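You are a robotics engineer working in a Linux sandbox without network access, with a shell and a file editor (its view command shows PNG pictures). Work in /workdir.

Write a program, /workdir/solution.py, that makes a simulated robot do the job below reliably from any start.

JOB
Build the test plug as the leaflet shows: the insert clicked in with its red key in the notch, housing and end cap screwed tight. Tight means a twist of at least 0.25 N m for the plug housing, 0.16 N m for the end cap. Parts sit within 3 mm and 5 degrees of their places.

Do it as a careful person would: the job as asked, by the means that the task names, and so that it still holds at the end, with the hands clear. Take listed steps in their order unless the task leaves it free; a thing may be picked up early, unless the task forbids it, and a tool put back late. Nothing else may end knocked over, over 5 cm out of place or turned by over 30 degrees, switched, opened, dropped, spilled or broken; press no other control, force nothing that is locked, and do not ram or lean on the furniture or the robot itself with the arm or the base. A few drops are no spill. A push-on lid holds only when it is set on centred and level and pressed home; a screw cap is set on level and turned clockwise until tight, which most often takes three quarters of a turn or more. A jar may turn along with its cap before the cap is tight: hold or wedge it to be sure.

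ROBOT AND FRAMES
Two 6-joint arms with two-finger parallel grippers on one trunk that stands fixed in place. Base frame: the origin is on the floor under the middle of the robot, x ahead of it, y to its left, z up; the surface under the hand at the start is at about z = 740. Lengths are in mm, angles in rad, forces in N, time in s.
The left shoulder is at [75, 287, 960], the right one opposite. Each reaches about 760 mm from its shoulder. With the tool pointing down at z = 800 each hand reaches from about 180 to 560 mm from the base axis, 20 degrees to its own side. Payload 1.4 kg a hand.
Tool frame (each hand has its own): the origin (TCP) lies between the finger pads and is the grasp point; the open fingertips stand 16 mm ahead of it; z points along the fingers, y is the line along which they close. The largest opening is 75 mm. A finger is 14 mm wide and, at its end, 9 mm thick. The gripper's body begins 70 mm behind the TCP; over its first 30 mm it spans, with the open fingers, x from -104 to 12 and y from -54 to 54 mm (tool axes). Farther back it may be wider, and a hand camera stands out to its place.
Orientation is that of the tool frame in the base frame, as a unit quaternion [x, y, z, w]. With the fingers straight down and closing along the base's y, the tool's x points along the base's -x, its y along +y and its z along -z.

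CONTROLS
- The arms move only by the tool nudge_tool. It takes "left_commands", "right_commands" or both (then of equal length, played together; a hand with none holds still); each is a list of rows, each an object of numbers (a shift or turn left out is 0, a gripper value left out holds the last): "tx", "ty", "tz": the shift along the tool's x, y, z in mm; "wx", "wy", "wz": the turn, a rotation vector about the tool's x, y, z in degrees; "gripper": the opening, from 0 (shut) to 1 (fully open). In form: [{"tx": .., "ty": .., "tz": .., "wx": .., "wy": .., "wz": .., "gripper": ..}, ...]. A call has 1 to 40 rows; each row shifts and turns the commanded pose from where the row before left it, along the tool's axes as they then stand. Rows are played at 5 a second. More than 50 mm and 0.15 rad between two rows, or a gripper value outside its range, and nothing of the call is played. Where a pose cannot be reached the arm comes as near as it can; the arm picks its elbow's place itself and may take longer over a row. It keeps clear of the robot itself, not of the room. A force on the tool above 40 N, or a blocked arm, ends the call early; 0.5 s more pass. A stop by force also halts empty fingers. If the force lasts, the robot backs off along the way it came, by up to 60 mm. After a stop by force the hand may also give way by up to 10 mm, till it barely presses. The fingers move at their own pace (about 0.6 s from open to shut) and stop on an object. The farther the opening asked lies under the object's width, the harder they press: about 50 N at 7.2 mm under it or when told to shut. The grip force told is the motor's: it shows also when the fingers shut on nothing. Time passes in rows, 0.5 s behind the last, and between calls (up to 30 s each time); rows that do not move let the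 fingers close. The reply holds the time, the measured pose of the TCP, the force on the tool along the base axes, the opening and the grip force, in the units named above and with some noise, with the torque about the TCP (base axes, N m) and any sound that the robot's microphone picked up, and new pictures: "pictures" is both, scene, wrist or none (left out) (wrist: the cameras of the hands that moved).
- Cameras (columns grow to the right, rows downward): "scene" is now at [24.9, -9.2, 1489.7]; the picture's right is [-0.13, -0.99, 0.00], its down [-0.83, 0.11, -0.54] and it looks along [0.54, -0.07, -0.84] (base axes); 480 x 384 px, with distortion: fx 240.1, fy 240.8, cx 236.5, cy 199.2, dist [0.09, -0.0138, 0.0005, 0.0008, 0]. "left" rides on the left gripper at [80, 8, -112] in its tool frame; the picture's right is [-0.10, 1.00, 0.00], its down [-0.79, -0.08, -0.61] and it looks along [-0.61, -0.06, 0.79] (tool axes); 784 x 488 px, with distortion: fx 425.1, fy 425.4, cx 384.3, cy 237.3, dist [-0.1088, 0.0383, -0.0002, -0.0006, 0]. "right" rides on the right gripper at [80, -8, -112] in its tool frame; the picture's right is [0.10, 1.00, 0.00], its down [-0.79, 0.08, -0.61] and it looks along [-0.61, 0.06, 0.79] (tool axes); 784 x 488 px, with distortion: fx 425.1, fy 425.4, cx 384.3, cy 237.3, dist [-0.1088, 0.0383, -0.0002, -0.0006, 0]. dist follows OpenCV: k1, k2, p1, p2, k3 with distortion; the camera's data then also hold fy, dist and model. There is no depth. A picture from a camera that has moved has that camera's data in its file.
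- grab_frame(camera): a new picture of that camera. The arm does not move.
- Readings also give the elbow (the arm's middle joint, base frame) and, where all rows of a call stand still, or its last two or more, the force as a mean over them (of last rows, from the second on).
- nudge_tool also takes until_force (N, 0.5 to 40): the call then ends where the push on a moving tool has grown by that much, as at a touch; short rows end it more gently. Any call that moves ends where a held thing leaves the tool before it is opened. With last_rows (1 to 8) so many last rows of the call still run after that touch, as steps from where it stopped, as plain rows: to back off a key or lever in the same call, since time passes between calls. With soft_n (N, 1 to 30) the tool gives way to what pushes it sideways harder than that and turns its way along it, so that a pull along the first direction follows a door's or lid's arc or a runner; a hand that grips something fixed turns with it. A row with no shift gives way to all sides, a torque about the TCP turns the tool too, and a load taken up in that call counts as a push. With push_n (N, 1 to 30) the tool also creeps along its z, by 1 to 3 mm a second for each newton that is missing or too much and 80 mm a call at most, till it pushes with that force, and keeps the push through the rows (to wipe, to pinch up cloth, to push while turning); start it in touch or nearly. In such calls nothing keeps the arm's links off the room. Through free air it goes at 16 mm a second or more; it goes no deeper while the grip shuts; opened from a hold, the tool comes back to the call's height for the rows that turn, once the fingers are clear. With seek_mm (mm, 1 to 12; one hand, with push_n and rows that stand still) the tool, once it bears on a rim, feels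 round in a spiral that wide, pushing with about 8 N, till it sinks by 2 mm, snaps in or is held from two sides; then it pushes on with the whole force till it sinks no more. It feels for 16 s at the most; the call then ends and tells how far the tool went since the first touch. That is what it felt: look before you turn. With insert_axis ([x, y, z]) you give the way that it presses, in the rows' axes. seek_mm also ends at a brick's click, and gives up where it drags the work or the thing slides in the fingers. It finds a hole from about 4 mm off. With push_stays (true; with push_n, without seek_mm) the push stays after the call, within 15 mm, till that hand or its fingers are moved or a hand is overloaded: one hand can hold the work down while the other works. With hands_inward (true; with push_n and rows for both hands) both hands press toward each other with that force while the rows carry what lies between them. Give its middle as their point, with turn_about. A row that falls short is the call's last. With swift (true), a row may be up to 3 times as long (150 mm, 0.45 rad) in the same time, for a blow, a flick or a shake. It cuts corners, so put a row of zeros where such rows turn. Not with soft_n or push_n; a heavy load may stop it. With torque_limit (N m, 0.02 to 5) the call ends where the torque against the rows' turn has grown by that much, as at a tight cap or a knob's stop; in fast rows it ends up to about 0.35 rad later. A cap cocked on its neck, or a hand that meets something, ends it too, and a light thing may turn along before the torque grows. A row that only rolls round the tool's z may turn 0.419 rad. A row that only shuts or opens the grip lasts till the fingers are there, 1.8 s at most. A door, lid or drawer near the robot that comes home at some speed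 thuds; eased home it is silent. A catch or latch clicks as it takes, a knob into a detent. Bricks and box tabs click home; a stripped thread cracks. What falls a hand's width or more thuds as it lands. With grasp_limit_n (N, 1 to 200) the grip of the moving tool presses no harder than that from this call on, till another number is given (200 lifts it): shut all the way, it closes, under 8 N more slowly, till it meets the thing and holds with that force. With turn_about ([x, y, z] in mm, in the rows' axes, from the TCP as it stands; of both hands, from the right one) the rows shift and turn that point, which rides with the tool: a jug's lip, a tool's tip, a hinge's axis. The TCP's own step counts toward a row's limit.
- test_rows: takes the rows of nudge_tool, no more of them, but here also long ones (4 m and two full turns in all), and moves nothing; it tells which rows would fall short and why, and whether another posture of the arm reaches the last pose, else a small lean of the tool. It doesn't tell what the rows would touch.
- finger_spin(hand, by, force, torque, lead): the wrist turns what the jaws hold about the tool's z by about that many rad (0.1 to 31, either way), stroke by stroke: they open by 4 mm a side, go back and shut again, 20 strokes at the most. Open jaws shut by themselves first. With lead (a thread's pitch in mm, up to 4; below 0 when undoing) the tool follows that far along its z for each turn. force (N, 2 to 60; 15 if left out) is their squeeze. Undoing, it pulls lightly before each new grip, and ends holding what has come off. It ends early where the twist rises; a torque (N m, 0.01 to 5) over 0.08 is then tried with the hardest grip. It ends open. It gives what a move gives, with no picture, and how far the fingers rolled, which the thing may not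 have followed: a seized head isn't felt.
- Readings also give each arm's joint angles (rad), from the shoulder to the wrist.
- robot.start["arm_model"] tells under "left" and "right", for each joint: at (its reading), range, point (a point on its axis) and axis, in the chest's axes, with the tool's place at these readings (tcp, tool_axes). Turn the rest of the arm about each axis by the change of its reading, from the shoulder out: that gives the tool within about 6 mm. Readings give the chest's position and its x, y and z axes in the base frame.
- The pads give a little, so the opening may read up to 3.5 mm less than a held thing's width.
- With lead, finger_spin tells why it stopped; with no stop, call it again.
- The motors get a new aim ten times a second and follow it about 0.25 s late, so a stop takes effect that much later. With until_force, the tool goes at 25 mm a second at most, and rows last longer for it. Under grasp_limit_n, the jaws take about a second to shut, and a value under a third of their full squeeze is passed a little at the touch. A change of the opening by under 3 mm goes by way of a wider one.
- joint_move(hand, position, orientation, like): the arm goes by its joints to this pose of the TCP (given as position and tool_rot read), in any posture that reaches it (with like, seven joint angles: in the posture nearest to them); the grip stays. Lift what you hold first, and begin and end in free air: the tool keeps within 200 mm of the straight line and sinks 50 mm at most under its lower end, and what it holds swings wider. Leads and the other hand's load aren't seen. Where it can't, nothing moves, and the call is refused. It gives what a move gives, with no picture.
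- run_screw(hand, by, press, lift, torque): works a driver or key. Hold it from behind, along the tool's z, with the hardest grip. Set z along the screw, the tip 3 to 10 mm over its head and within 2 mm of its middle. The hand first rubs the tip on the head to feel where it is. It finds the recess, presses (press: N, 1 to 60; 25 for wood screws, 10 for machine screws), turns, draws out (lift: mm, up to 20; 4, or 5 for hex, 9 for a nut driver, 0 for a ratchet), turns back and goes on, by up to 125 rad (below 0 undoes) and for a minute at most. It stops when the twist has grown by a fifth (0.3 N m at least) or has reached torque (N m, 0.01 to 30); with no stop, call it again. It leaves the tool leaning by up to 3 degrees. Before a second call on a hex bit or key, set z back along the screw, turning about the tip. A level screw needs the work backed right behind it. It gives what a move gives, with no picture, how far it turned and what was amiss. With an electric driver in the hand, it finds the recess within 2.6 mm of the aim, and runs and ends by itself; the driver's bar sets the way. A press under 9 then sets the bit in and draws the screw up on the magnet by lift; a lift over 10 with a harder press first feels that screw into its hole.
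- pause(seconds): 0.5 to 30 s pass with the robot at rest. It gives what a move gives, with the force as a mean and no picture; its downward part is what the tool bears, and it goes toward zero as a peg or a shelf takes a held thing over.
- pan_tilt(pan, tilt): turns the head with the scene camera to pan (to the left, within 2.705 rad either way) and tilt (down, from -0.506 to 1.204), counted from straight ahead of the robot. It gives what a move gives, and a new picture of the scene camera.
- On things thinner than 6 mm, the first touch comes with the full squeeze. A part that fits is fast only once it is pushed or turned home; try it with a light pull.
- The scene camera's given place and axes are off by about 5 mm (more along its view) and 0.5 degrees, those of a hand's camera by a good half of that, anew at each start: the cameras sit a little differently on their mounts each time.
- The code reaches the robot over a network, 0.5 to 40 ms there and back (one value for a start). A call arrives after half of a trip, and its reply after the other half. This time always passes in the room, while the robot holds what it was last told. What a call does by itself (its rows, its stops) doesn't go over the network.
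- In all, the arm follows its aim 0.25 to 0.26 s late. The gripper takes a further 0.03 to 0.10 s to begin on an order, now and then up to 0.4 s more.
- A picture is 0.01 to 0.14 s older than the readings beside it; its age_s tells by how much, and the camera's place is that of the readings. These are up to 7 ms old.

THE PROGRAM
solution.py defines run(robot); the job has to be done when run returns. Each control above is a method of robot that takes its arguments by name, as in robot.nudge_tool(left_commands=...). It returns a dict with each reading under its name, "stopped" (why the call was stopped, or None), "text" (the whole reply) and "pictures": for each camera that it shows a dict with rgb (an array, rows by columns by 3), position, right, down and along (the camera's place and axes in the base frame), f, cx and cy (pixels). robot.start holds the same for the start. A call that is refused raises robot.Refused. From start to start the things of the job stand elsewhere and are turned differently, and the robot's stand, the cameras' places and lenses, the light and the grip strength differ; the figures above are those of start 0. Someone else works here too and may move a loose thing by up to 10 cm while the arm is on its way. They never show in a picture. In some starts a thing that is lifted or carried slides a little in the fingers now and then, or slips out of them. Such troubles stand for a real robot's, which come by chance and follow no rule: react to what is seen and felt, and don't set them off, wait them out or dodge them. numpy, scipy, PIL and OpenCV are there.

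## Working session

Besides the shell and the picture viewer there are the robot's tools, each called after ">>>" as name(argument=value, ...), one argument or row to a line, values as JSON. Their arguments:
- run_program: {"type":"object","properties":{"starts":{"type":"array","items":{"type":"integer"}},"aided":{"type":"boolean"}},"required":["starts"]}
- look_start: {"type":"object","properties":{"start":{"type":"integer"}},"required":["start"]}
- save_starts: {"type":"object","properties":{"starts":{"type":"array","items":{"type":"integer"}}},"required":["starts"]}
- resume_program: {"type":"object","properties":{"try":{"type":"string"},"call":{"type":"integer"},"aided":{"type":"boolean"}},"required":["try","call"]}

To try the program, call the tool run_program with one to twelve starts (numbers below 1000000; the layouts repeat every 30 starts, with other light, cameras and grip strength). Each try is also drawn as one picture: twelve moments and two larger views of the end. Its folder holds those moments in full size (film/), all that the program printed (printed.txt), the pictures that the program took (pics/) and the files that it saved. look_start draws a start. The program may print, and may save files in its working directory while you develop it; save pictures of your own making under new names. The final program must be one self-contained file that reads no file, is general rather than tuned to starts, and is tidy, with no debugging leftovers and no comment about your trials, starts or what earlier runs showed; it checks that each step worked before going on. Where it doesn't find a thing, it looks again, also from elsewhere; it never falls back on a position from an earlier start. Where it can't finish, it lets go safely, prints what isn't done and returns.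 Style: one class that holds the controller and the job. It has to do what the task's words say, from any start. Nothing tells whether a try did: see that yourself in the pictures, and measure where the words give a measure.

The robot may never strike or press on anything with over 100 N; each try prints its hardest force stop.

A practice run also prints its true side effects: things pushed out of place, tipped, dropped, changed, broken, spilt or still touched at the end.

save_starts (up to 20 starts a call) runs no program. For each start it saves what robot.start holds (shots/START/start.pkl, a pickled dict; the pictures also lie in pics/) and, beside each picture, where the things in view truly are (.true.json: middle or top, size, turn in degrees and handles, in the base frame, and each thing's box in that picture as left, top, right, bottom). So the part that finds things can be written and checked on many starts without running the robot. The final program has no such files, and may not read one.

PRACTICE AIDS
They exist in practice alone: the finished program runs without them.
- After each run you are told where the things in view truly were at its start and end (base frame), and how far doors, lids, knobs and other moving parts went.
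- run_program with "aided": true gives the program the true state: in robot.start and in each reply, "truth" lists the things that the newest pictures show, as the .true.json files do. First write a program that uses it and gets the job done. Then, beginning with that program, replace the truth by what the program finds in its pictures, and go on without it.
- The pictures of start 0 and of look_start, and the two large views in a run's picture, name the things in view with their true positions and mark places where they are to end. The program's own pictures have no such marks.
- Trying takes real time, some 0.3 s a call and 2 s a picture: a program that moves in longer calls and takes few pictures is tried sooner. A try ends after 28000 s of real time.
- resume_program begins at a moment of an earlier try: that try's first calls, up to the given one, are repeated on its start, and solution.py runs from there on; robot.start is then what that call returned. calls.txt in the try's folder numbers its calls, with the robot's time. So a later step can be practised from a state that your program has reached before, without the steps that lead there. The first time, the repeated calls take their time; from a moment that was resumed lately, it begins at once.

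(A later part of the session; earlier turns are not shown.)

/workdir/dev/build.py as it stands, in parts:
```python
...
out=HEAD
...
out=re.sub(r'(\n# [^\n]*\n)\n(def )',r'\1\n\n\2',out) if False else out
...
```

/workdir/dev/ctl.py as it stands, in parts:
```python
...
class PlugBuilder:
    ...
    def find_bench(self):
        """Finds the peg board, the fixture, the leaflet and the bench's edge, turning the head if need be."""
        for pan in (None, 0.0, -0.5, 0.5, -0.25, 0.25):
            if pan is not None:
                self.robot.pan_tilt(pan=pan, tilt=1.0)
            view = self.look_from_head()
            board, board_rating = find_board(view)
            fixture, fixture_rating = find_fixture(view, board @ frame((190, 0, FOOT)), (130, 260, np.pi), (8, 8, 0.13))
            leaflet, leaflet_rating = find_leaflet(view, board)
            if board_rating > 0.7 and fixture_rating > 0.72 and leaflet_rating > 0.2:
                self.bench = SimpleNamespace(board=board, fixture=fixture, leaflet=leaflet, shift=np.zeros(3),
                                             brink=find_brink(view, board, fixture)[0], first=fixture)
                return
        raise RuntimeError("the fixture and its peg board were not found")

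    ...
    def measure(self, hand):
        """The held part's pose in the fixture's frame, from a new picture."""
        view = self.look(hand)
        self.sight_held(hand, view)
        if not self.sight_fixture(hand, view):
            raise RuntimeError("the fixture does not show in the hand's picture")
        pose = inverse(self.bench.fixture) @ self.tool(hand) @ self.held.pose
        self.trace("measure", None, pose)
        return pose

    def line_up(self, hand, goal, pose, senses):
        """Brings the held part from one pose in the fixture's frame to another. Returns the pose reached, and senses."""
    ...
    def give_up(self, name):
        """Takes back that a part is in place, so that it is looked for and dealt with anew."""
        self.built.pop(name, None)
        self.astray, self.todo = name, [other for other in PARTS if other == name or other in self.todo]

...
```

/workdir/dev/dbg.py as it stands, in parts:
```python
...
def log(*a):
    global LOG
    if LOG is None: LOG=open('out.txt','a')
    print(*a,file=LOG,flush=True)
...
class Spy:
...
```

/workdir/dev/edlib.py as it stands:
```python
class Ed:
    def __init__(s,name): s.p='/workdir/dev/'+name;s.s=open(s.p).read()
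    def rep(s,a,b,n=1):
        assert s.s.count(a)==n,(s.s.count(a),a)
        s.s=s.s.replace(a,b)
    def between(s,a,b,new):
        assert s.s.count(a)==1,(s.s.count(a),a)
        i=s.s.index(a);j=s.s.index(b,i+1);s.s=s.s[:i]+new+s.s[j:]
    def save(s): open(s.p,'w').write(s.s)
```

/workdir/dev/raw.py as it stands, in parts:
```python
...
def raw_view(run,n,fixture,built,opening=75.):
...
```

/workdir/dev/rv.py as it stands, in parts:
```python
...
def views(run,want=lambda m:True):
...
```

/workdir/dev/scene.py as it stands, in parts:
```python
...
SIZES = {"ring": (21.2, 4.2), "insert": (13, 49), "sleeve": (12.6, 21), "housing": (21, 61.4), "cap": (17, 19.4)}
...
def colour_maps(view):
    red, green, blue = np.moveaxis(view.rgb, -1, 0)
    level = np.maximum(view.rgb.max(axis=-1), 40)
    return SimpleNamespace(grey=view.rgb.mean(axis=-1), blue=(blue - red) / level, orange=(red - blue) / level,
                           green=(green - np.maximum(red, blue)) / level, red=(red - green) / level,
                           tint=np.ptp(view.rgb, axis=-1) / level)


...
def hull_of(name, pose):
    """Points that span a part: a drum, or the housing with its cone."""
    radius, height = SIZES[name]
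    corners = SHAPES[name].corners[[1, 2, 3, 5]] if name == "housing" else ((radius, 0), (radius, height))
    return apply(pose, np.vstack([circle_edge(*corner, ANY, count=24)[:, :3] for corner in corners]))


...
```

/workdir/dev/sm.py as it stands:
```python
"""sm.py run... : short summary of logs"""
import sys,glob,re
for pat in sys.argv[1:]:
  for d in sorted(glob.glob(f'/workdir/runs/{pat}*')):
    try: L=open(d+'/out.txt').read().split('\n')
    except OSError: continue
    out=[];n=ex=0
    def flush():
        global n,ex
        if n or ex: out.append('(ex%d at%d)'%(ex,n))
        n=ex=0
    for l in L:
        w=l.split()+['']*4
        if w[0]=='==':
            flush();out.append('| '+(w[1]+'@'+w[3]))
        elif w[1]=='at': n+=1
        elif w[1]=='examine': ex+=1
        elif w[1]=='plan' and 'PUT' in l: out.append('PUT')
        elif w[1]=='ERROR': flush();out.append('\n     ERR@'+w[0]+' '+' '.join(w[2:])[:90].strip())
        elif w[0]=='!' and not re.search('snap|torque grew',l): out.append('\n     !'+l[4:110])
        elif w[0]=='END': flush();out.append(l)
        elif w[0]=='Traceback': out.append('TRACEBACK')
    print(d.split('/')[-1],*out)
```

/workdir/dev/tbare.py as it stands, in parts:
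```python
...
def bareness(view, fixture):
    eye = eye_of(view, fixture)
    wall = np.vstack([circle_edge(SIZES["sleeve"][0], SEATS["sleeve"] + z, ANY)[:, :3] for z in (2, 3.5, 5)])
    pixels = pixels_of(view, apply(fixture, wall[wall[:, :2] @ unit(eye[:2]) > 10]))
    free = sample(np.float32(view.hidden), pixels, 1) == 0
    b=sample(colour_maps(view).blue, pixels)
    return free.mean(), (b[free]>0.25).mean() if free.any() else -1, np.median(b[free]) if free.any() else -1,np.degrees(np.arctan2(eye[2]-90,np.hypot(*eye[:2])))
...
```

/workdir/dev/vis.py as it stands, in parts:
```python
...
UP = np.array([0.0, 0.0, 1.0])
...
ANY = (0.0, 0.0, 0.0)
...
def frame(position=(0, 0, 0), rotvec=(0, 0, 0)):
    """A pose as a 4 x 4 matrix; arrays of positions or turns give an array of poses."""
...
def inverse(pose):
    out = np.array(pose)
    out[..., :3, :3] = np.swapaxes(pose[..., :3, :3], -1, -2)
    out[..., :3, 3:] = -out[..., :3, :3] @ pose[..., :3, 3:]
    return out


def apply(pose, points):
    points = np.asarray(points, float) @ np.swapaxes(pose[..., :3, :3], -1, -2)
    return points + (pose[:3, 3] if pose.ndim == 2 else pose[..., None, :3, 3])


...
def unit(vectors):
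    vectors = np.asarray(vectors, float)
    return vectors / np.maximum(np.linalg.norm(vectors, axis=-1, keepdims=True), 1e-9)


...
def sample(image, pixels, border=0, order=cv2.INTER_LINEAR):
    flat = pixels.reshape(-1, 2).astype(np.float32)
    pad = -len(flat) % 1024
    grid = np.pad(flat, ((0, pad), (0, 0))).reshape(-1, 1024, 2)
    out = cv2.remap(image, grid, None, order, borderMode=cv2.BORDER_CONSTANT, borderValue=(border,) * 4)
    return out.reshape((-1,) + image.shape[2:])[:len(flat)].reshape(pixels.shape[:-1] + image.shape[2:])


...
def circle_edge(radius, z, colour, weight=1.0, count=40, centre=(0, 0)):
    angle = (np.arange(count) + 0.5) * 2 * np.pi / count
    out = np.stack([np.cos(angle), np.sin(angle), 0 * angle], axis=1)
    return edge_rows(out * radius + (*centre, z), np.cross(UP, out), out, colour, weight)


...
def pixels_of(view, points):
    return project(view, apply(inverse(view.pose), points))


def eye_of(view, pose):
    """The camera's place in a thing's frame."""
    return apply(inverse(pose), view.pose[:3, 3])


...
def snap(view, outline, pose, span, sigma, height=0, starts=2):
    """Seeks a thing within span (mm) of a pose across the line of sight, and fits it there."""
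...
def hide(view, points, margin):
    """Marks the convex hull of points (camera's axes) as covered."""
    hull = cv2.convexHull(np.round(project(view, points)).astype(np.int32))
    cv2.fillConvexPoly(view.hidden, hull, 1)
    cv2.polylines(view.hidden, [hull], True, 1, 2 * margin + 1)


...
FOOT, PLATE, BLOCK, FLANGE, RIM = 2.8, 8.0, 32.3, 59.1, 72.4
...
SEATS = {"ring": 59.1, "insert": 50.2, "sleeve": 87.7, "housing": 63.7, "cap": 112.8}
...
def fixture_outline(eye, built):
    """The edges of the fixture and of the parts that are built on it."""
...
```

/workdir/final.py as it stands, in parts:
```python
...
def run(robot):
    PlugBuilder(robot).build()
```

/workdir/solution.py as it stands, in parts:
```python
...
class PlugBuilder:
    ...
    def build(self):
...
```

```bash
cd /workdir/dev; cat near.py
```

```text
from scene import *

TWINS = {"housing": "sleeve", "sleeve": "housing"}


def find_spin(view, pose):
    """Turns the insert's pose about its axis till the key and the wire loops lie on their colours.

    Returns that pose, and how well the yellow loop then shows.
    """
    maps, arc = colour_maps(view), np.linspace(-0.3, np.pi + 0.3, 11)
    loop = np.stack([5 + 0 * arc, 3 * np.cos(arc), 45.5 + 3 * np.sin(arc)], axis=1)
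    yellow, black, white = (apply(frame(rotvec=np.radians(angle) * UP), loop) for angle in (-30, 90, 210))
    key = np.vstack([grid_of([13.3], (-0.8, 0, 0.8), range(25, 38, 2)), grid_of((14, 15.5), (-1.2, 1.2), (17, 20, 22.5))])
    poses = pose @ frame(rotvec=np.radians(np.arange(0, 360, 0.5))[:, None] * UP)
    eyes, ratings = (inverse(poses) @ view.pose)[:, :3, 3], []
    for image, points, weight in ((share(maps.red, 0, 0.7), key, 2 * share(unit(eyes * (1, 1, 0))[:, 0], -0.5, -0.1)),
                                  (share(maps.orange - np.abs(maps.red), 0.05, 0.5), yellow, 1),
                                  (share(maps.blue, 0.6, 0.1), np.vstack([black, white]), 0.7)):
        image = cv2.GaussianBlur(image * (view.hidden == 0), (0, 0), 1.3)
        ratings.append(weight * sample(image, pixels_of(view, apply(poses, points))).mean(axis=1))
    best = sum(ratings).argmax()
    return poses[best], ratings[1][best]


def cap_is_reversed(views, pose):
    """Whether the cap lies end for end to a pose. Its open end shows as a bright rim round a darker inside."""
    height = SIZES["cap"][1]
    facings = [unit(eye_of(view, pose) - height / 2 * UP)[2] for view in views]
    best = np.argmax(np.abs(facings))
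    view, end = views[best], height * (facings[best] > 0)
    circles = np.array([circle_edge(radius, end, ANY)[:, :3] for radius in (6, 8, 10, 13.5, 14.5)])
    grey = sample(view.rgb.mean(axis=-1), pixels_of(view, apply(pose, circles))) + 1
    return abs(facings[best]) > 0.3 and (np.median(grey[:3].mean(axis=0) / grey[3:].max(axis=0)) < 0.87) == (end > 0)


def end_for_end(views, name, pose, length):
    """The pose of a part that fits the pictures when its first so many millimetres are turned end for end."""
    pose = pose @ frame(length * UP, (np.pi, 0, 0))
    return fit(views, outline_of(name), pose, pose, (8, 8, 4, 0.1, 0.1, 0.1), SIZES[name][1] / 2).pose


def best_of(fits, views, name):
    """The best fit of a part, with what its outline does not tell: the insert's spin and wired end, the cap's open end."""
    best = max(fits, key=lambda result: result.merit)
    if name == "insert":
        best.pose, loop = find_spin(views[0], best.pose)
        other, other_loop = find_spin(views[0], end_for_end(views, name, best.pose, 40))
        if best.pose[2, 2] < 0.8 and other_loop > loop + 0.3:
            best.pose = other
    if name == "cap" and cap_is_reversed(views, best.pose):
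        best.pose = end_for_end(views, name, best.pose, SIZES[name][1])
    return best


def resting_poses(name):
    """The ways in which a part can rest, in groups: standing, leaning on a low edge, lying, and the ways of its own."""
    own = {"ring": [(0.7, 16), (1.15, 24)], "cap": [(np.pi, 1)], "housing": [(np.pi / 2 + 0.22, 24), (np.pi, 1)]}
    groups = []
    for lean, count in [(0, 1), (0.28, 8), (np.pi / 2, 24)] + own.get(name, []):
        pose = frame(rotvec=(0, lean, 0)) @ frame(-SIZES[name][1] / 2 * UP)
        turns = np.outer(np.arange(count) * 2 * np.pi / count, UP)
        groups.append(frame(-hull_of(name, pose)[:, 2].min() * UP, turns) @ pose)
    return groups


def greyness(views, name, pose):
    """How far the pictures bear out that a grey part has no colour; 1 for the other parts."""
    points = drum(0.6 * SIZES[name][0], 0.3 * SIZES[name][1], 0.7 * SIZES[name][1])
    tint = np.mean([mean_at(view, colour_maps(view).tint, pose[None], points)[0] for view in views])
    return share(tint, 1, 0.22) if name in TWINS else 1


def recognise(view, name, places):
    """The best fit of a part that rests, in any way, at one of these places on the bench."""
    outline, blurred, sharp, middle = outline_of(name), slopes(view, 4), slopes(view, 2), places.mean(axis=0)
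    fine, fits = grid_of((-1.5, 0, 1.5), (-1.5, 0, 1.5), [0]), []
    for group in resting_poses(name):
        found = []
        for rest in group:
            pose = frame(middle) @ rest
            rough = match_shifts(view, pose, outline(eye_of(view, pose))[::2], places - middle, blurred)
            for index in peaks(rough, places, 4, 6):
                pose = frame(places[index]) @ rest
                ratings = match_shifts(view, pose, outline(eye_of(view, pose)), fine, sharp)
                found.append((ratings.max(), frame(fine[ratings.argmax()]) @ pose))
        for _, pose in sorted(found, key=lambda pair: -pair[0])[:3]:
            fits.append(fit([view], outline, pose, pose, (10, 10, 4, 0.1, 0.1, 0.1), SIZES[name][1] / 2))
            fits[-1].merit *= (1 if fits[-1].pose[2, 2] > 0.8 else 0.87) * greyness([view], name, fits[-1].pose)
        if max(result.merit for result in fits) > 0.74 and len(fits) > 3:
            break
    return best_of(fits, [view], name)


def plug_drums(built):
    """The plug, as far as it is built, as drums on the fixture's axis: (radius, top)."""
    return [(21, FLANGE), (17, RIM)] + [(SIZES[name][0], z + SIZES[name][1]) for name, z in built.items()]


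def relief(points, built):
    """The height of the bench, the fixture or the plug under points in the fixture's frame, a little within their edges."""
    x, y = np.abs(points[..., 0]) + 2, np.abs(points[..., 1]) + 2
    steps = [((x < 50) & (y < 65), PLATE), ((x < 30) & (y < 36), BLOCK)]
    steps += [(np.hypot(points[..., 0], points[..., 1]) + 2 < radius, top) for radius, top in plug_drums(built)]
    return np.max([np.where(over, top, -FOOT) for over, top in steps], axis=0)


def leans_all_round(count):
    """Turns that spread a part's axis evenly over all directions, from upright to upside down."""
    lean, azimuth = np.arccos(np.linspace(1, -1, count)), 2.4 * np.arange(count)
    return frame(rotvec=azimuth[:, None] * UP) @ frame(rotvec=np.outer(lean, (0, 1, 0)))


def find_fallen(views, name, fixture, built):
    """The best fit, in several pictures at once, of a part that has caught on the plug or lies anyhow round it."""
    (radius, height), outline = SIZES[name], outline_of(name)
    far, near = np.arange(-88, 89, 4.0), np.arange(-8, 9, 4.0)
    ground, column = grid_of(far, far, [0]), grid_of(near, near, SEATS[name] + height / 2 + np.arange(0, 45, 3))
    gradients, found = [slopes(view, 3.5) for view in views], []
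    for lean in leans_all_round(300)[:150 if name in ("ring", "sleeve") else None] @ frame(-height / 2 * UP):
        hull = apply(lean, np.vstack([drum(radius, 0, height, 16), drum(radius, height / 3, 2 * height / 3, 8)]))
        places = ground + UP * (relief(ground[:, None] + hull, built) - hull[:, 2]).max(axis=1, keepdims=True)
        places = np.vstack([places, column]) if lean[2, 2] > 0.6 else places
        pose, shifts = fixture @ frame(BLOCK * UP) @ lean, (places - BLOCK * UP) @ fixture[:3, :3].T
        ratings = sum(match_shifts(view, pose, outline(eye_of(view, pose))[::3], shifts, gradient)
                      for view, gradient in zip(views, gradients))
        found += [(ratings[index], frame(places[index]) @ lean) for index in peaks(ratings, places, 3, 10)]
    fits, poses = [], [frame((SEATS[name] + rise) * UP) for rise in (0, 8)]
    poses += [pose for _, pose in sorted(found, key=lambda pair: -pair[0])]
    while poses and len(fits) < 18:
        pose = poses.pop(0)
        poses = [other for other in poses
                 if np.linalg.norm(middle_of(name, other) - middle_of(name, pose)) > 7 or other[:3, 2] @ pose[:3, 2] < 0.94]
        for reaches in ((10, 5, 3), (5, 3, 2, 2)):
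            shown = outline_at_fixture(name, pose, built)
            result = fit(views, shown, fixture @ pose, fixture @ pose, (6, 6, 6, 0.15, 0.15, 0.15), height / 2, reaches)
            pose = inverse(fixture) @ result.pose
        counts = np.sum([[len(rows(eye_of(view, result.pose))) for rows in (shown, outline)] for view in views], axis=0)
        sunk = in_fixture(apply(pose, drum(radius - 2.5, 2, height - 2)), built).mean()
        result.merit *= min(1, 0.35 + counts[0] / counts[1]) * (1 - sunk) * greyness(views, name, result.pose)
        fits.append(result)
    return best_of(fits, views, name)
```

```bash
cd /workdir/dev; cat > e22.py <<'E'
from edlib import *
e=Ed('near.py')
e.rep('''def end_for_end(''','''def lacks_sleeve(view, fixture):
    """Whether the blue top of the insert shows where the sleeve's near wall should cover it."""
    wall = np.vstack([circle_edge(SIZES["sleeve"][0], SEATS["sleeve"] + z, ANY)[:, :3] for z in (2, 3.5, 5)])
    pixels = pixels_of(view, apply(fixture, wall[wall[:, :2] @ unit(eye_of(view, fixture)[:2]) > 10]))
    free = sample(np.float32(view.hidden), pixels, 1) == 0
    return free.mean() > 0.25 and np.mean(sample(colour_maps(view).blue, pixels)[free] > 0.25) > 0.65


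def end_for_end(''')
e.save()
e=Ed('ctl.py')
e.rep('''            raise RuntimeError("the fixture does not show in the hand's picture")
        pose = inverse''','''            raise RuntimeError("the fixture does not show in the hand's picture")
        if self.held.name == "housing" and lacks_sleeve(view, self.bench.fixture):
            self.held.tries += 1
            self.give_up("sleeve")
            raise RuntimeError("the sleeve is no longer in place")
        pose = inverse''')
e.rep("fixture_rating > 0.72","fixture_rating > 0.76")
e.save()
E
python3 e22.py; cat > tbare2.py <<'E'
from tbare import *
def one(run):
    cv2.setNumThreads(1);out=[]
    def near(m):
        if not(m['held'] and m['held']['name']=='housing'): return False
        p=inverse(m['fixture'])@m['cam']@inverse(m['mount'])@m['held']['pose'];return np.hypot(*p[:2,3])<15
    for m,v in views(run,near):
        hide(v,hull_of('housing',inverse(m['mount'])@m['held']['pose']),3)
        r=snap(v,lambda eye:fixture_outline(eye,m['built']),m['fixture'],9,(5,5,5,.02,.02,.02),RIM,1)
        z=(inverse(r.pose)@m['tool']@m['held']['pose'])[2,3]
        out.append((int(run[:3]),int(run.split('start')[1]),m['n'],z,r.score,*bareness(v,r.pose),lacks_sleeve(v,r.pose)))
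    return out
if __name__=='__main__':
    runs=[os.path.basename(d) for d in sorted(glob.glob('/workdir/runs/0[56]*')) if os.path.exists(d+'/meta.pkl')]
    with Pool(2) as p: R=np.array(sum(p.map(one,runs),[]))
    np.set_printoptions(precision=2,suppress=True,linewidth=200)
    print(len(R),R[:,-1].sum(),(R[:,5]>.25).mean());A=R[R[:,5]>0];print(A[np.argsort(-A[:,6])[:8]])
    F=frame((389,-35,742.8),np.radians(135)*UP)
    for n in (181,183,186):
        v,r=raw_view('063_start325',n,F,{k:SEATS[k] for k in('ring','insert')},40.)
        print(n,r.score,bareness(v,F),lacks_sleeve(v,F))
E
time python3 tbare2.py
```

```text
346 0.0 0.43352601156069365
[[ 52.   142.   174.   116.4    0.81   0.04   1.     0.27  65.4    0.  ]
 [ 52.   148.   125.   112.42   0.81   0.17   1.     0.32  70.46   0.  ]
 [ 58.   202.   183.   113.07   0.79   0.04   1.     0.29  65.66   0.  ]
 [ 60.   234.   171.   113.23   0.84   0.04   1.     0.35  65.2    0.  ]
 [ 57.   170.   139.   116.88   0.85   0.54   0.54   0.26  64.97   0.  ]
 [ 61.   241.   114.   118.66   0.84   0.62   0.13  -0.03  65.34   0.  ]
 [ 60.   229.   140.   116.6    0.84   0.74   0.1   -0.06  65.96   0.  ]
 [ 61.   242.   150.   114.77   0.85   0.42   0.1    0.    64.01   0.  ]]
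181 0.6074053024969842 (np.float64(1.0), np.float64(1.0), np.float32(0.78417253), np.float64(66.40205048656397)) True
183 0.5786412587165402 (np.float64(1.0), np.float64(0.9629629629629629), np.float32(0.7866082), np.float64(63.513093475176355)) True
186 0.549001449975872 (np.float64(1.0), np.float64(1.0), np.float32(0.79632705), np.float64(64.00814543830057)) True
real	1m56.540s
user	3m31.553s
sys	0m8.639s
```

```bash
cd /workdir/dev; python3 - <<'E'
import sys;sys.path.insert(0,'.')
from edlib import *
e=Ed('near.py')
e.rep("np.mean(sample(colour_maps(view).blue, pixels)[free] > 0.25) > 0.65","np.median(sample(colour_maps(view).blue, pixels)[free]) > 0.44")
e.save()
E
cat stub.py; cat dbg.py | head -60; cat x_drop.py; cd ..; sed -n 120,140p runs/063_start325/calls.txt | tr '\n' ';'; sed -n 1,400p runs/063_start334/calls.txt | awk '{t=$2; if (t-p>25) print $0, t-p; p=t}'
```

```text
import sys; sys.path.insert(0,'/workdir/dev')
from full import run
"""development wrapper: logs calls, keeps pictures"""
import sys,pickle,time,os,traceback;sys.path.insert(0,'/workdir/dev')
import numpy as np
np.set_printoptions(precision=1,suppress=True,linewidth=170)
LOG=None
def log(*a):
    global LOG
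    if LOG is None: LOG=open('out.txt','a')
    print(*a,file=LOG,flush=True)
NAMES={'sealing ring':'ring','spacer sleeve':'sleeve','contact insert':'insert','plug housing':'housing','end cap':'cap'}
class Spy:
    def __init__(s,robot,n=0): s.r=robot;s.start=robot.start;s.Refused=robot.Refused;s.n=n;s.truth={};s.pic=None
    def __getattr__(s,name):
        f=getattr(s.r,name)
        def call(**kw):
            r=f(**kw);s.n+=1
            if name=='grab_frame': s.pic=r['pictures'][kw['camera']];s.truth={NAMES.get(t['name'],t['name']):t for t in r.get('truth',[])}
            else:
                x=[l for l in r['text'].split('\n') if not l.startswith(('t:','left_','right_','chest','head','left joints','right joints','stops so far'))]
                if x: log('   !',s.n,x)
            return r
        return call
from full import *
DROPS=dict(ring=2,insert=2,sleeve=2,housing=2,cap=2)
class X(Dev):
    def attempt(s,step,tries):
        while True:
            try: return super().attempt(step,tries)
            except KeyError as e:
                if e.args!=('drop',): raise
                s.recover()
    def line_up(s,hand,goal,pose,senses):
        name=s.held.name
        if not s.left[name]: return super().line_up(hand,goal,pose,senses)
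        s.left[name]-=1;R=s.rng;r=R.uniform(1.5,7) if R.random()<0.5 else R.uniform(7,40);a=R.uniform(0,7)
        off=np.array([r*np.cos(a),r*np.sin(a),R.uniform(2,14)])
        F=s.bench.fixture;move=F@frame(off)@goal@inverse(F@pose)
        try: s.glide(hand,move@s.tool(hand),8)
        except RuntimeError: pass
        log(s.robot.n,'DROP',name,off);s.held=None;s.grip(hand,width_of(name)+10);s.astray=name
        raise KeyError('drop')
    def screw(s,name):
        if name=='cap': s.built[name]=PARTS[name].rest;return
        super().screw(name)
    def inspect(s,name,felt):
        if not(name=='cap' and felt): super().inspect(name,felt)
def run(robot):
    t=time.time();b=X(Spy(robot));b.left=dict(DROPS);b.rng=np.random.default_rng(int(t))
    try: b.build()
    except Exception: log(traceback.format_exc());print('CRASH')
    log('END t %.0f real %.0f'%(b.reading['t'],time.time()-t))
120 314.2 s grab_frame;121 321.9 s nudge_tool;122 321.9 s grab_frame;123 327.8 s nudge_tool;124 327.8 s grab_frame;125 337.2 s nudge_tool;126 337.2 s grab_frame;127 340.4 s nudge_tool;128 340.4 s grab_frame;129 343.3 s nudge_tool;130 343.3 s grab_frame;131 344.6 s nudge_tool;132 346.5 s nudge_tool;133 352.6 s nudge_tool;134 353.7 s nudge_tool;135 356.0 s nudge_tool;136 360.6 s nudge_tool;137 360.6 s grab_frame;138 365.9 s nudge_tool;139 365.9 s grab_frame;140 373.7 s nudge_tool;42 189.6 s nudge_tool 37.5
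62 261.5 s nudge_tool 25.1
90 362.1 s nudge_tool 26.5
```

```bash
cd /workdir; rm -f view/a.png; python3 dev/mont.py 063_start334 4-150 -c 9 -s 0.25; ls runs/063_start334/pics | grep -c png
```

```text
119
```

View /workdir/view/a.png

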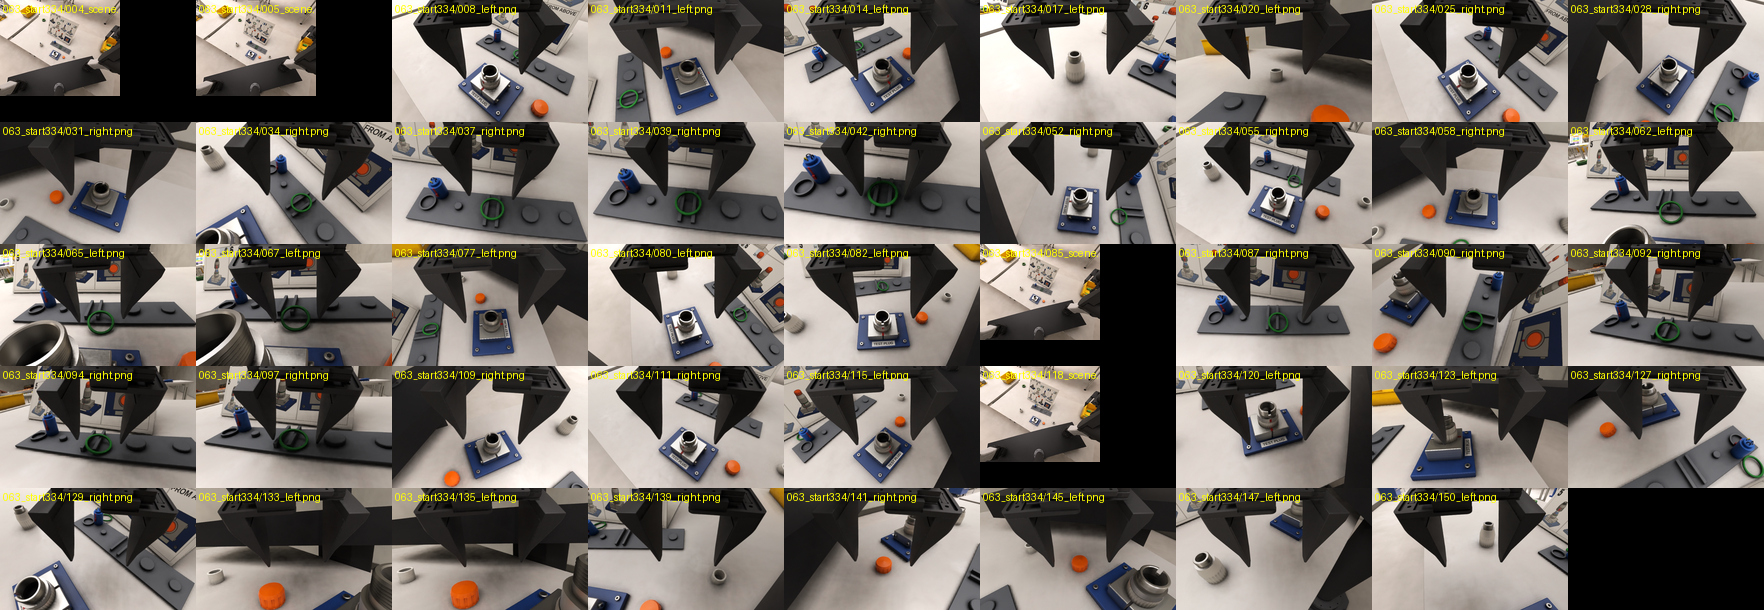

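```bash
cd /workdir; cat > dev/x_skip.py <<'E'
from full import *
import full
class X(Dev):
    skipped=False
    def install(s):
        if s.todo[0]=='sleeve' and not s.skipped:
            s.skipped=True;s.built['sleeve']=SEATS['sleeve'];s.todo.remove('sleeve');log('SKIP sleeve');return
        super().install()
def run(robot):
    if int(os.getcwd().split('start')[-1]) not in (248,249): return full.run(robot)
    t=time.time();b=X(Spy(robot))
    try: b.build()
    except Exception: log(traceback.format_exc());print('CRASH')
    log('END t %.0f real %.0f'%(b.reading['t'],time.time()-t))
E
printf "import sys; sys.path.insert(0,'/workdir/dev')\nfrom x_skip import run\n" > solution.py
```

```text
(no output)
```

>>> run_program(
  starts=[248,249,325,332,334,250,251,252,253,254,255,256],
  aided=true,
)

```text
start 248: the program ran to its end; ended at 871 s after 289 calls; force stops 0; side effects: none; picture: runs/064_start248/film.png
truly, at the start (base frame, mm): sealing ring middle [428.0, -91.0, 757.0], turned -140.0 degrees; spacer sleeve middle [385.0, -184.0, 755.0], turned 92.0 degrees; contact insert middle [292.0, -123.0, 753.0], turned 39.0 degrees; plug housing middle [432.0, -226.0, 771.0], turned 32.0 degrees; end cap middle [571.0, 161.0, 750.0], turned -166.0 degrees; peg board middle [428.0, -91.0, 747.0], turned -140.0 degrees; leaflet middle [645.0, -236.0, 873.0], turned -133.0 degrees; terminal block middle [322.0, -614.0, 753.0], turned -140.0 degrees
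truly, at the end (base frame, mm): sealing ring middle [425.0, 71.0, 804.0], turned 10.0 degrees; spacer sleeve middle [565.0, 204.0, 751.0], turned -166.0 degrees; plug housing middle [424.0, 71.0, 837.0], turned 68.0 degrees; end cap middle [424.0, 71.0, 866.0], turned 15.0 degrees; terminal block middle [322.0, -614.0, 753.0], turned -140.0 degrees; bench bin middle [354.0, -650.0, 782.0], turned -135.0 degrees; terminal block middle [386.0, -687.0, 753.0], turned -130.0 degrees

start 249: the program ran to its end; ended at 853 s after 302 calls; force stops 0; side effects: none; picture: runs/064_start249/film.png
truly, at the start (base frame, mm): sealing ring middle [523.0, -281.0, 757.0], turned -140.0 degrees; spacer sleeve middle [498.0, -334.0, 757.0], turned 106.0 degrees; contact insert middle [364.0, -414.0, 752.0], turned -57.0 degrees; plug housing middle [682.0, -106.0, 771.0], turned -63.0 degrees; end cap middle [449.0, -213.0, 750.0], turned 124.0 degrees; peg board middle [523.0, -281.0, 747.0], turned -140.0 degrees; leaflet middle [641.0, -422.0, 873.0], turned -136.0 degrees
truly, at the end (base frame, mm): sealing ring middle [424.0, -141.0, 804.0], turned -9.0 degrees; spacer sleeve middle [424.0, -141.0, 841.0], turned -15.0 degrees; contact insert middle [423.0, -140.0, 817.0], turned -134.0 degrees; plug housing middle [424.0, -141.0, 837.0], turned -73.0 degrees; end cap middle [424.0, -141.0, 866.0], turned -101.0 degrees

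start 325: the program ran to its end; ended at 726 s after 265 calls; force stops 0; side effects: none; picture: runs/064_start325/film.png
truly, at the start (base frame, mm): sealing ring middle [488.0, -134.0, 757.0], turned -135.0 degrees; spacer sleeve middle [309.0, -195.0, 751.0], turned -48.0 degrees; contact insert middle [324.0, -83.0, 765.0], turned 142.0 degrees; plug housing middle [465.0, -243.0, 774.0], turned 58.0 degrees; end cap middle [216.0, -229.0, 750.0], turned -32.0 degrees; leaflet middle [584.0, -371.0, 873.0], turned -125.0 degrees; peg board middle [488.0, -134.0, 747.0], turned -135.0 degrees
truly, at the end (base frame, mm): sealing ring middle [389.0, -35.0, 804.0], turned 9.0 degrees; plug housing middle [389.0, -35.0, 837.0], turned -73.0 degrees; end cap middle [389.0, -35.0, 866.0], turned 60.0 degrees; terminal block middle [287.0, -720.0, 753.0], turned -140.0 degrees; bench bin middle [318.0, -757.0, 782.0], turned -135.0 degrees; terminal block middle [350.0, -793.0, 753.0], turned -130.0 degrees

start 332: the program ran to its end; ended at 709 s after 259 calls; force stops 0; side effects: none; picture: runs/064_start332/film.png
truly, at the start (base frame, mm): sealing ring middle [523.0, 170.0, 757.0], turned -45.0 degrees; spacer sleeve middle [486.0, 21.0, 751.0], turned -19.0 degrees; contact insert middle [689.0, -73.0, 765.0], turned -172.0 degrees; plug housing middle [412.0, 332.0, 771.0], turned -51.0 degrees; end cap middle [315.0, 101.0, 750.0], turned 65.0 degrees; peg board middle [523.0, 170.0, 747.0], turned -45.0 degrees
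truly, at the end (base frame, mm): sealing ring middle [424.0, 71.0, 804.0], turned -179.0 degrees; plug housing middle [424.0, 71.0, 837.0], turned -121.0 degrees; end cap middle [424.0, 71.0, 866.0], turned 49.0 degrees

start 334: the program ran to its end; ended at 694 s after 236 calls; force stops 0; side effects: none; picture: runs/064_start334/film.png
truly, at the start (base frame, mm): sealing ring middle [417.0, -134.0, 757.0], turned -135.0 degrees; spacer sleeve middle [230.0, -269.0, 751.0], turned 107.0 degrees; contact insert middle [508.0, -74.0, 771.0], turned -124.0 degrees; plug housing middle [514.0, 127.0, 771.0], turned -123.0 degrees; end cap middle [256.0, -138.0, 750.0], turned 90.0 degrees; peg board middle [417.0, -134.0, 747.0], turned -135.0 degrees; leaflet middle [640.0, -201.0, 873.0], turned -140.0 degrees
truly, at the end (base frame, mm): sealing ring middle [318.0, -35.0, 804.0], turned -2.0 degrees; spacer sleeve middle [318.0, -36.0, 841.0], turned 150.0 degrees; plug housing middle [318.0, -35.0, 837.0], turned 46.0 degrees; end cap middle [318.0, -35.0, 866.0], turned -163.0 degrees; terminal block middle [216.0, -720.0, 753.0], turned -140.0 degrees; bench bin middle [248.0, -757.0, 782.0], turned -135.0 degrees; terminal block middle [279.0, -793.0, 753.0], turned -130.0 degrees

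start 250: the program ran to its end; ended at 854 s after 285 calls; force stops 0; side effects: none; picture: runs/064_start250/film.png
truly, at the start (base frame, mm): sealing ring middle [501.0, -66.0, 757.0], turned -132.0 degrees; spacer sleeve middle [291.0, -120.0, 751.0], turned 32.0 degrees; contact insert middle [514.0, 121.0, 765.0], turned -12.0 degrees; plug housing middle [474.0, -168.0, 775.0], turned -143.0 degrees; end cap middle [627.0, 91.0, 750.0], turned 4.0 degrees; peg board middle [501.0, -66.0, 747.0], turned -132.0 degrees; leaflet middle [662.0, -179.0, 873.0], turned -133.0 degrees
truly, at the end (base frame, mm): sealing ring middle [389.0, 35.0, 804.0], turned 66.0 degrees; plug housing middle [389.0, 35.0, 837.0], turned -94.0 degrees; end cap middle [389.0, 35.0, 866.0], turned -133.0 degrees; terminal block middle [286.0, -650.0, 753.0], turned -140.0 degrees; bench bin middle [318.0, -686.0, 782.0], turned -135.0 degrees; terminal block middle [350.0, -722.0, 753.0], turned -130.0 degrees

start 251: the program ran to its end; ended at 742 s after 263 calls; force stops 0; side effects: none; picture: runs/064_start251/film.png
truly, at the start (base frame, mm): sealing ring middle [492.0, -7.0, 757.0], turned -139.0 degrees; spacer sleeve middle [602.0, -33.0, 751.0], turned -54.0 degrees; contact insert middle [552.0, -90.0, 765.0], turned -128.0 degrees; plug housing middle [398.0, -44.0, 777.0], turned -33.0 degrees; end cap middle [353.0, -96.0, 755.0], turned 29.0 degrees; peg board middle [492.0, -7.0, 747.0], turned -139.0 degrees
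truly, at the end (base frame, mm): sealing ring middle [459.0, 106.0, 804.0], turned -169.0 degrees; plug housing middle [460.0, 106.0, 837.0], turned -28.0 degrees; end cap middle [460.0, 106.0, 866.0], turned -105.0 degrees; terminal block middle [357.0, -579.0, 753.0], turned -140.0 degrees; bench bin middle [389.0, -615.0, 782.0], turned -135.0 degrees; terminal block middle [421.0, -651.0, 753.0], turned -130.0 degrees

start 252: the program ran to its end; ended at 996 s after 366 calls; force stops 0; side effects: none; picture: runs/064_start252/film.png
truly, at the start (base frame, mm): sealing ring middle [529.0, -191.0, 757.0], turned -130.0 degrees; spacer sleeve middle [534.0, -59.0, 751.0], turned 179.0 degrees; contact insert middle [522.0, 34.0, 765.0], turned 95.0 degrees; plug housing middle [416.0, -275.0, 777.0], turned -53.0 degrees; end cap middle [412.0, -176.0, 750.0], turned 33.0 degrees; peg board middle [529.0, -191.0, 747.0], turned -130.0 degrees; leaflet middle [687.0, -316.0, 873.0], turned -126.0 degrees
truly, at the end (base frame, mm): sealing ring middle [424.0, -71.0, 804.0], turned 6.0 degrees; contact insert middle [423.0, -70.0, 817.0], turned -135.0 degrees; plug housing middle [424.0, -71.0, 837.0], turned -160.0 degrees; end cap middle [424.0, -71.0, 866.0], turned 31.0 degrees; bench bin middle [354.0, -792.0, 782.0], turned -135.0 degrees

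start 253: the program ran to its end; ended at 775 s after 280 calls; force stops 0; side effects: none; picture: runs/064_start253/film.png
truly, at the start (base frame, mm): sealing ring middle [500.0, -178.0, 757.0], turned -135.0 degrees; spacer sleeve middle [450.0, -152.0, 751.0], turned 159.0 degrees; contact insert middle [340.0, -57.0, 765.0], turned -40.0 degrees; plug housing middle [685.0, -8.0, 771.0], turned -138.0 degrees; end cap middle [359.0, -278.0, 754.0], turned -54.0 degrees; leaflet middle [550.0, -402.0, 873.0], turned -140.0 degrees; peg board middle [500.0, -178.0, 747.0], turned -135.0 degrees
truly, at the end (base frame, mm): plug housing middle [389.0, -106.0, 837.0], turned 10.0 degrees; end cap middle [389.0, -106.0, 866.0], turned -91.0 degrees; terminal block middle [286.0, -791.0, 753.0], turned -140.0 degrees; leaflet middle [550.0, -402.0, 873.0], turned -140.0 degrees; bench bin middle [318.0, -827.0, 782.0], turned -135.0 degrees

start 254: the program ran to its end; ended at 781 s after 261 calls; force stops 0; side effects: none; picture: runs/064_start254/film.png
truly, at the start (base frame, mm): sealing ring middle [577.0, -3.0, 757.0], turned -141.0 degrees; contact insert middle [691.0, 222.0, 765.0], turned -64.0 degrees; plug housing middle [501.0, 229.0, 771.0], turned 151.0 degrees; end cap middle [624.0, 154.0, 750.0], turned -98.0 degrees; peg board middle [577.0, -3.0, 747.0], turned -141.0 degrees
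truly, at the end (base frame, mm): sealing ring middle [459.0, 106.0, 804.0], turned -152.0 degrees; plug housing middle [460.0, 106.0, 837.0], turned -117.0 degrees; end cap middle [460.0, 106.0, 866.0], turned -144.0 degrees; terminal block middle [357.0, -579.0, 753.0], turned -140.0 degrees; bench bin middle [389.0, -615.0, 782.0], turned -135.0 degrees; terminal block middle [421.0, -651.0, 753.0], turned -130.0 degrees

start 255: the program ran to its end; ended at 739 s after 257 calls; force stops 0; side effects: none; picture: runs/064_start255/film.png
truly, at the start (base frame, mm): sealing ring middle [423.0, -123.0, 757.0], turned -136.0 degrees; spacer sleeve middle [602.0, -20.0, 751.0], turned -177.0 degrees; contact insert middle [569.0, 36.0, 765.0], turned 167.0 degrees; plug housing middle [471.0, 87.0, 771.0], turned -2.0 degrees; end cap middle [350.0, -256.0, 754.0], turned -154.0 degrees; leaflet middle [557.0, -263.0, 873.0], turned -137.0 degrees; peg board middle [423.0, -123.0, 747.0], turned -136.0 degrees
truly, at the end (base frame, mm): sealing ring middle [354.0, 0.0, 804.0], turned 2.0 degrees; spacer sleeve middle [353.0, 0.0, 841.0], turned 168.0 degrees; contact insert middle [353.0, 1.0, 817.0], turned -136.0 degrees; plug housing middle [354.0, 0.0, 837.0], turned -41.0 degrees; end cap middle [354.0, 0.0, 866.0], turned 87.0 degrees; terminal block middle [251.0, -685.0, 753.0], turned -140.0 degrees; bench bin middle [283.0, -721.0, 782.0], turned -135.0 degrees; terminal block middle [315.0, -757.0, 753.0], turned -130.0 degrees

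start 256: the program ran to its end; ended at 673 s after 240 calls; force stops 0; side effects: none; picture: runs/064_start256/film.png
truly, at the start (base frame, mm): sealing ring middle [453.0, -170.0, 757.0], turned -135.0 degrees; spacer sleeve middle [300.0, -189.0, 751.0], turned 95.0 degrees; contact insert middle [518.0, 23.0, 765.0], turned 47.0 degrees; plug housing middle [406.0, 29.0, 771.0], turned -68.0 degrees; end cap middle [344.0, -239.0, 756.0], turned 58.0 degrees; peg board middle [453.0, -170.0, 747.0], turned -135.0 degrees; leaflet middle [558.0, -375.0, 873.0], turned -119.0 degrees
truly, at the end (base frame, mm): sealing ring middle [353.0, -71.0, 804.0], turned 1.0 degrees; spacer sleeve middle [354.0, -71.0, 841.0], turned -39.0 degrees; plug housing middle [354.0, -71.0, 837.0], turned -63.0 degrees; end cap middle [354.0, -71.0, 866.0], turned -167.0 degrees; terminal block middle [251.0, -756.0, 753.0], turned -140.0 degrees; bench bin middle [283.0, -792.0, 782.0], turned -135.0 degrees; leaflet middle [558.0, -375.0, 873.0], turned -119.0 degrees
```

```bash
cd /workdir; python3 dev/sm.py 064; grep -n "SKIP" -A75 runs/064_start248/out.txt | cut -c1-200
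```

```text
064_start248 | ring@3 (ex3 at5) | insert@36 PUT (ex3 at6) | housing@89 (ex1 at0) 
     ERR@103 the sleeve is no longer in place | sleeve@111 (ex2 at11) | housing@157 (ex1 at0) 
     ERR@171 the housing slipped out of the fingers | housing@173 | screw@179 (ex0 at1) | cap@226 (ex1 at6) | screw@255 (ex0 at1) END t 871 real 1110
064_start249 | ring@3 (ex3 at4) | insert@34 PUT (ex3 at7) | housing@89 PUT (ex2 at0) 
     ERR@124 the sleeve is no longer in place | sleeve@132 (ex2 at6) | housing@166 (ex1 at7) | screw@198 (ex0 at1) | cap@241 (ex1 at6) | screw@268 (ex0 at1) END t 853 real 1066
064_start250 | ring@3 (ex6 at7) | insert@51 (ex1 at8) | sleeve@83 (ex1 at10) | housing@119 (ex1 at0) 
     ERR@125 the housing is no longer where it was seen | housing@127 (ex1 at7) | screw@155 (ex0 at1) | cap@202 PUT (ex2 at5) | screw@248 (ex0 at1) END t 854 real 1119
064_start251 | ring@3 (ex3 at5) | insert@36 PUT (ex2 at7) | sleeve@88 PUT (ex2 at5) | housing@132 (ex1 at6) | screw@158 (ex0 at1) | cap@203 (ex1 at6) | screw@229 (ex0 at1) END t 742 real 936
064_start252 | ring@3 (ex6 at5) | insert@40 PUT PUT (ex2 at6) | sleeve@94 (ex1 at38) 
     ERR@194 the sleeve would not go on | sleeve@195 (ex0 at14) | housing@227 (ex1 at5) | screw@252 (ex0 at1) | cap@296 (ex1 at7) | screw@324 (ex0 at1) END t 996 real 1246
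064_start253 | ring@3 (ex3 at5) | insert@43 (ex1 at0) 
     ERR@49 the insert is no longer where it was seen | insert@51 (ex1 at7) | sleeve@81 (ex1 at10) | housing@117 PUT (ex2 at8) | screw@169 (ex0 at1) | cap@214 (ex1 at5) | screw@239 (ex0 at1) END t 775 real 970
064_start254 | ring@3 (ex7 at6) | insert@50 PUT (ex2 at6) | sleeve@94 (ex1 at10) | housing@129 (ex1 at5) | screw@154 (ex0 at1) | cap@197 
     ! 198 ['left hand out of reach, approached as far as the arm can: row 9 (row 9: joint 4 at its end (1 is at 
     ERR@198 the left arm fell short | cap@200 (ex1 at6) | screw@227 (ex0 at1) END t 781 real 1065
064_start255 | ring@3 (ex3 at4) | insert@41 (ex1 at5) | sleeve@70 PUT (ex2 at6) | housing@115 (ex1 at6) | screw@143 (ex0 at1) | cap@186 (ex1 at6) | screw@214 (ex0 at1) END t 739 real 898
064_start256 | ring@3 (ex3 at5) | insert@43 (ex1 at6) | sleeve@73 (ex1 at8) | housing@104 (ex1 at8) | screw@135 (ex0 at1) | cap@179 (ex1 at7) | screw@209 (ex0 at1) END t 673 real 838
064_start325 | ring@3 (ex3 at5) | insert@36 (ex1 at11) | sleeve@74 (ex1 at7) | housing@102 (ex1 at8) | screw@132 (ex0 at1) | cap@177 PUT (ex2 at6) | screw@226 (ex0 at1) END t 726 real 908
064_start332 | ring@3 (ex3 at5) | insert@37 PUT (ex2 at8) | sleeve@96 (ex1 at10) | housing@135 (ex1 at5) | screw@159 (ex0 at1) | cap@201 (ex1 at5) | screw@225 (ex0 at1) END t 709 real 867
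064_start334 | ring@3 (ex3 at5) | insert@43 (ex1 at7) | sleeve@74 (ex1 at7) | housing@105 (ex1 at6) | screw@132 (ex0 at1) | cap@174 (ex1 at6) | screw@201 (ex0 at1) END t 694 real 866
39:SKIP sleeve
40-== housing call 89 t 250 setbacks 0
41-93 examine r h 0.83/1.00 [ 434.2 -218.   739.3] [0.5 0.3] 
42-93 plan housing 2.4 right az 45 tilt -14 
43-95 pick housing r h 0.84/1.00 [ 433.4 -219.   741.5] [0.7 0.1] 
44-97 pick housing r h 0.83/1.00 [ 434.  -220.3  741.5] [0.7 0.1] 
45-99 pick housing r h 0.83/1.00 [ 434.1 -220.8  741.4] [0.6 0.1] 
46-103 ERROR the sleeve is no longer in place
47-== sleeve call 111 t 304 setbacks 1
48-119 survey sleeve m 0.56 s 0.57/1.00 rel [57.  14.4 16.8] mid [376.5  98.8 761.8] tilt 78 TRUE ([385.0, -184.0, 755.0], 21)  h0.85/0.83 f0.83/0.62 h0.81/0.83 f0.87/0.65 f0.92/0.55 f0.92/0.58
49-123 examine r h 0.84/1.00 [273.4 -82.5 738.9] [0.4 0. ] 
50-123 twin r s 0.50/1.00 [282.9 -45.7 745. ] [-0.7 14.5] 
51-125 examine r s 0.72/1.00 [ 384.5 -177.9  742.7] [ 14.6 -14.6] 
52-125 twin r h 0.56/0.92 [ 405.6 -156.5  750. ] [ 23.4 -19.8] 
53-125 plan sleeve 2.8 right az 0 tilt 24 
54-127 pick sleeve r s 0.81/1.00 [ 383.6 -176.7  743.4] [ 13.8 -14.1] 
55-129 pick sleeve r s 0.79/1.00 [ 383.6 -176.9  742.9] [ 13.9 -14.4] 
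56-131 pick sleeve r s 0.77/1.00 [ 383.3 -176.1  743.8] [ 13.6 -14.4] 
57-135    at [ -4.5   0.8 122.8] [0.7 0.2]   h0.84/0.60 f0.77/0.77 G [ 4.8 -0.1 20.5]
58-137    at [  3.6   0.8 102.4] [-0.   0.1]   h0.83/0.60 f0.79/0.70 G [ 4.9 -0.1 20.3]
59-139    at [  1.   -0.4 102.1] [ 0. -0.]   h0.81/0.59 f0.80/0.69 G [ 4.9 -0.  20.3]
60-141    at [  0.3   0.5 100.4] [-0.1 -0.5]   h0.81/0.59 f0.81/0.67 G [ 4.9 -0.  20.2]
61-143    at [  0.2  -1.  103.8] [-0.   0.2]   h0.82/0.59 f0.79/0.71 G [ 4.9 -0.  20.3]
62-145    at [  0.4   0.7 102.1] [-0.  -0.1]   h0.82/0.59 f0.79/0.69 G [ 4.9 -0.  20.2]
63-147    at [  0.5  -1.  102.3] [-0.3  0.1]   h0.81/0.59 f0.80/0.70 G [ 5.  -0.  20.2]
64-149    at [  0.9   0.  103.1] [0.  0.2]   h0.82/0.59 f0.79/0.70 G [ 4.9 -0.  20.2]
65-151    at [ 0.3 -0.3 92.6] [0.  0.2]   h0.81/0.59 f0.85/0.60 G [ 5.1 -0.  20.1]
66-153    at [ 0.1 -0.2 88.3] [-0.1  0.4]   h0.82/0.59 f0.85/0.54 G [ 5.1 -0.  20.1]
67-157 inspect r s 0.90/1.00 [420.5  77.9 830.8] [ 0.1 -0.1]  f0.84/0.50
68-157    at [ 0.4 -0.6 88. ] [-0.2  0. ]   G 
69-== housing call 157 t 460 setbacks 0
70-161 examine r h 0.79/1.00 [273.1 -84.2 739.9] [0.2 0.6] 
71-161 plan housing 0.0 left az 255 tilt 0 
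72-164 pick housing l h 0.78/1.00 [270.6 -86.5 744.8] [-0.1  0.7] 
73-166 pick housing l h 0.80/1.00 [270.3 -86.6 744.9] [-0.1  0.7] 
74-168 pick housing l h 0.76/1.00 [269.9 -86.4 745. ] [-0.1  0.7] 
75-171 ERROR the housing slipped out of the fingers
76-== housing call 173 t 509 setbacks 1
77-179 survey housing m 0.73 s 0.73/1.00 rel [-0.1  0.1 69.4] mid [420.7  76.9 842.9] tilt 1 TRUE ([424.0, 71.0, 843.0], 0)  f0.91/0.40 f0.92/0.40 f0.88/0.41
78-== screw call 179 t 526
79-179 stroke left (np.int64(0), np.int64(20), np.int64(0)) 16
80-184 turned 224.03 224.03 [-0.26, 0.07, 0.1]
81-191 turned 224.72 448.74 [-0.13, -0.06, -0.04]
82-198 turned 224.2 672.94 [-0.43, -0.32, 0.0]
83-203 turned 224.86 897.79 [0.2, 0.34, 0.1]
84-208 turned 224.45 1122.24 [-0.02, 0.23, -0.03]
85-213 turned 224.12 1346.36 [0.0, -0.27, 0.11]
86-   ! 218 ['stopped in row 16 (left hand): the torque grew by the amount asked; the commanded pose is now the measured one']
87-219 torque 101.77 [0.02, 0.03, 0.14]
88-220 torque 102.94 [-0.04, -0.08, 0.3]
89-221 torque 104.83 [0.12, 0.04, 0.41]
90-222 torque 106.83 [0.13, 0.0, 0.47]
91-223 torque 108.61 [0.16, -0.06, 0.63]
92-223 turned 108.61 1454.97 [0.16, -0.06, 0.63]
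93-226 inspect l h 0.75/1.00 [420.4  77.3 806.3] [-0.2 -0.1]  f0.70/0.95 f0.84/0.43
94-226    at [ 0.  -0.  63.5] [0.1 0.2]   G 
95-== cap call 226 t 701 setbacks 0
96-230 examine l c 0.79/1.00 [568.  169.  737.7] [-0.5 -0.2] 
97-230 plan cap 1.1 left az 240 tilt -10 
98-232 pick cap l c 0.80/1.00 [565.4 168.3 739.1] [-0.7  0.2] 
99-234 pick cap l c 0.84/1.00 [565.1 168.9 739.9] [-0.4  0.1] 
100-236 pick cap l c 0.83/1.00 [565.  171.2 738.9] [-0.3  0.1] 
101-243    at [  0.7   0.2 144.7] [ 0.4 -0.1]   h0.86/0.58 f0.86/0.55 G [-3.6 -0.1 23. ]
102-245    at [ -1.5  -0.9 134.1] [ 0.7 -0.4]   h0.86/0.58 f0.84/0.54 G [-3.7 -0.1 23.2]
103-247    at [  0.7  -0.6 130.7] [-0.1 -0.3]   h0.84/0.59 f0.85/0.54 G [-3.8 -0.1 23.2]
104-249    at [  0.   -0.1 130. ] [-0.1  0.1]   h0.85/0.58 f0.84/0.53 G [-3.7 -0.1 23.2]
105-251    at [  0.1  -0.  117. ] [-0.1  0.5]   h0.84/0.59 f0.84/0.50 G [-3.8 -0.1 23.3]
106-255 inspect l c 0.81/1.00 [420.3  77.3 860.1] [ 0.2 -0.8]  f0.85/0.48
107-255    at [  0.    0.  117.2] [-0.7  0.5]   G 
108-== screw call 255 t 767
109-255 stroke left (np.int64(0), np.int64(20), np.int64(0)) 16
110-261 turned 224.51 224.51 [0.04, 0.27, 0.05]
111-266 turned 224.23 448.74 [-0.08, 0.08, 0.06]
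112-271 turned 224.13 672.87 [0.01, 0.15, 0.08]
113-276 turned 224.43 897.3 [0.12, 0.05, 0.07]
114-   ! 281 ['stopped in row 25 (left hand): the torque grew by the amount asked; the commanded pose is now the measured one']
```

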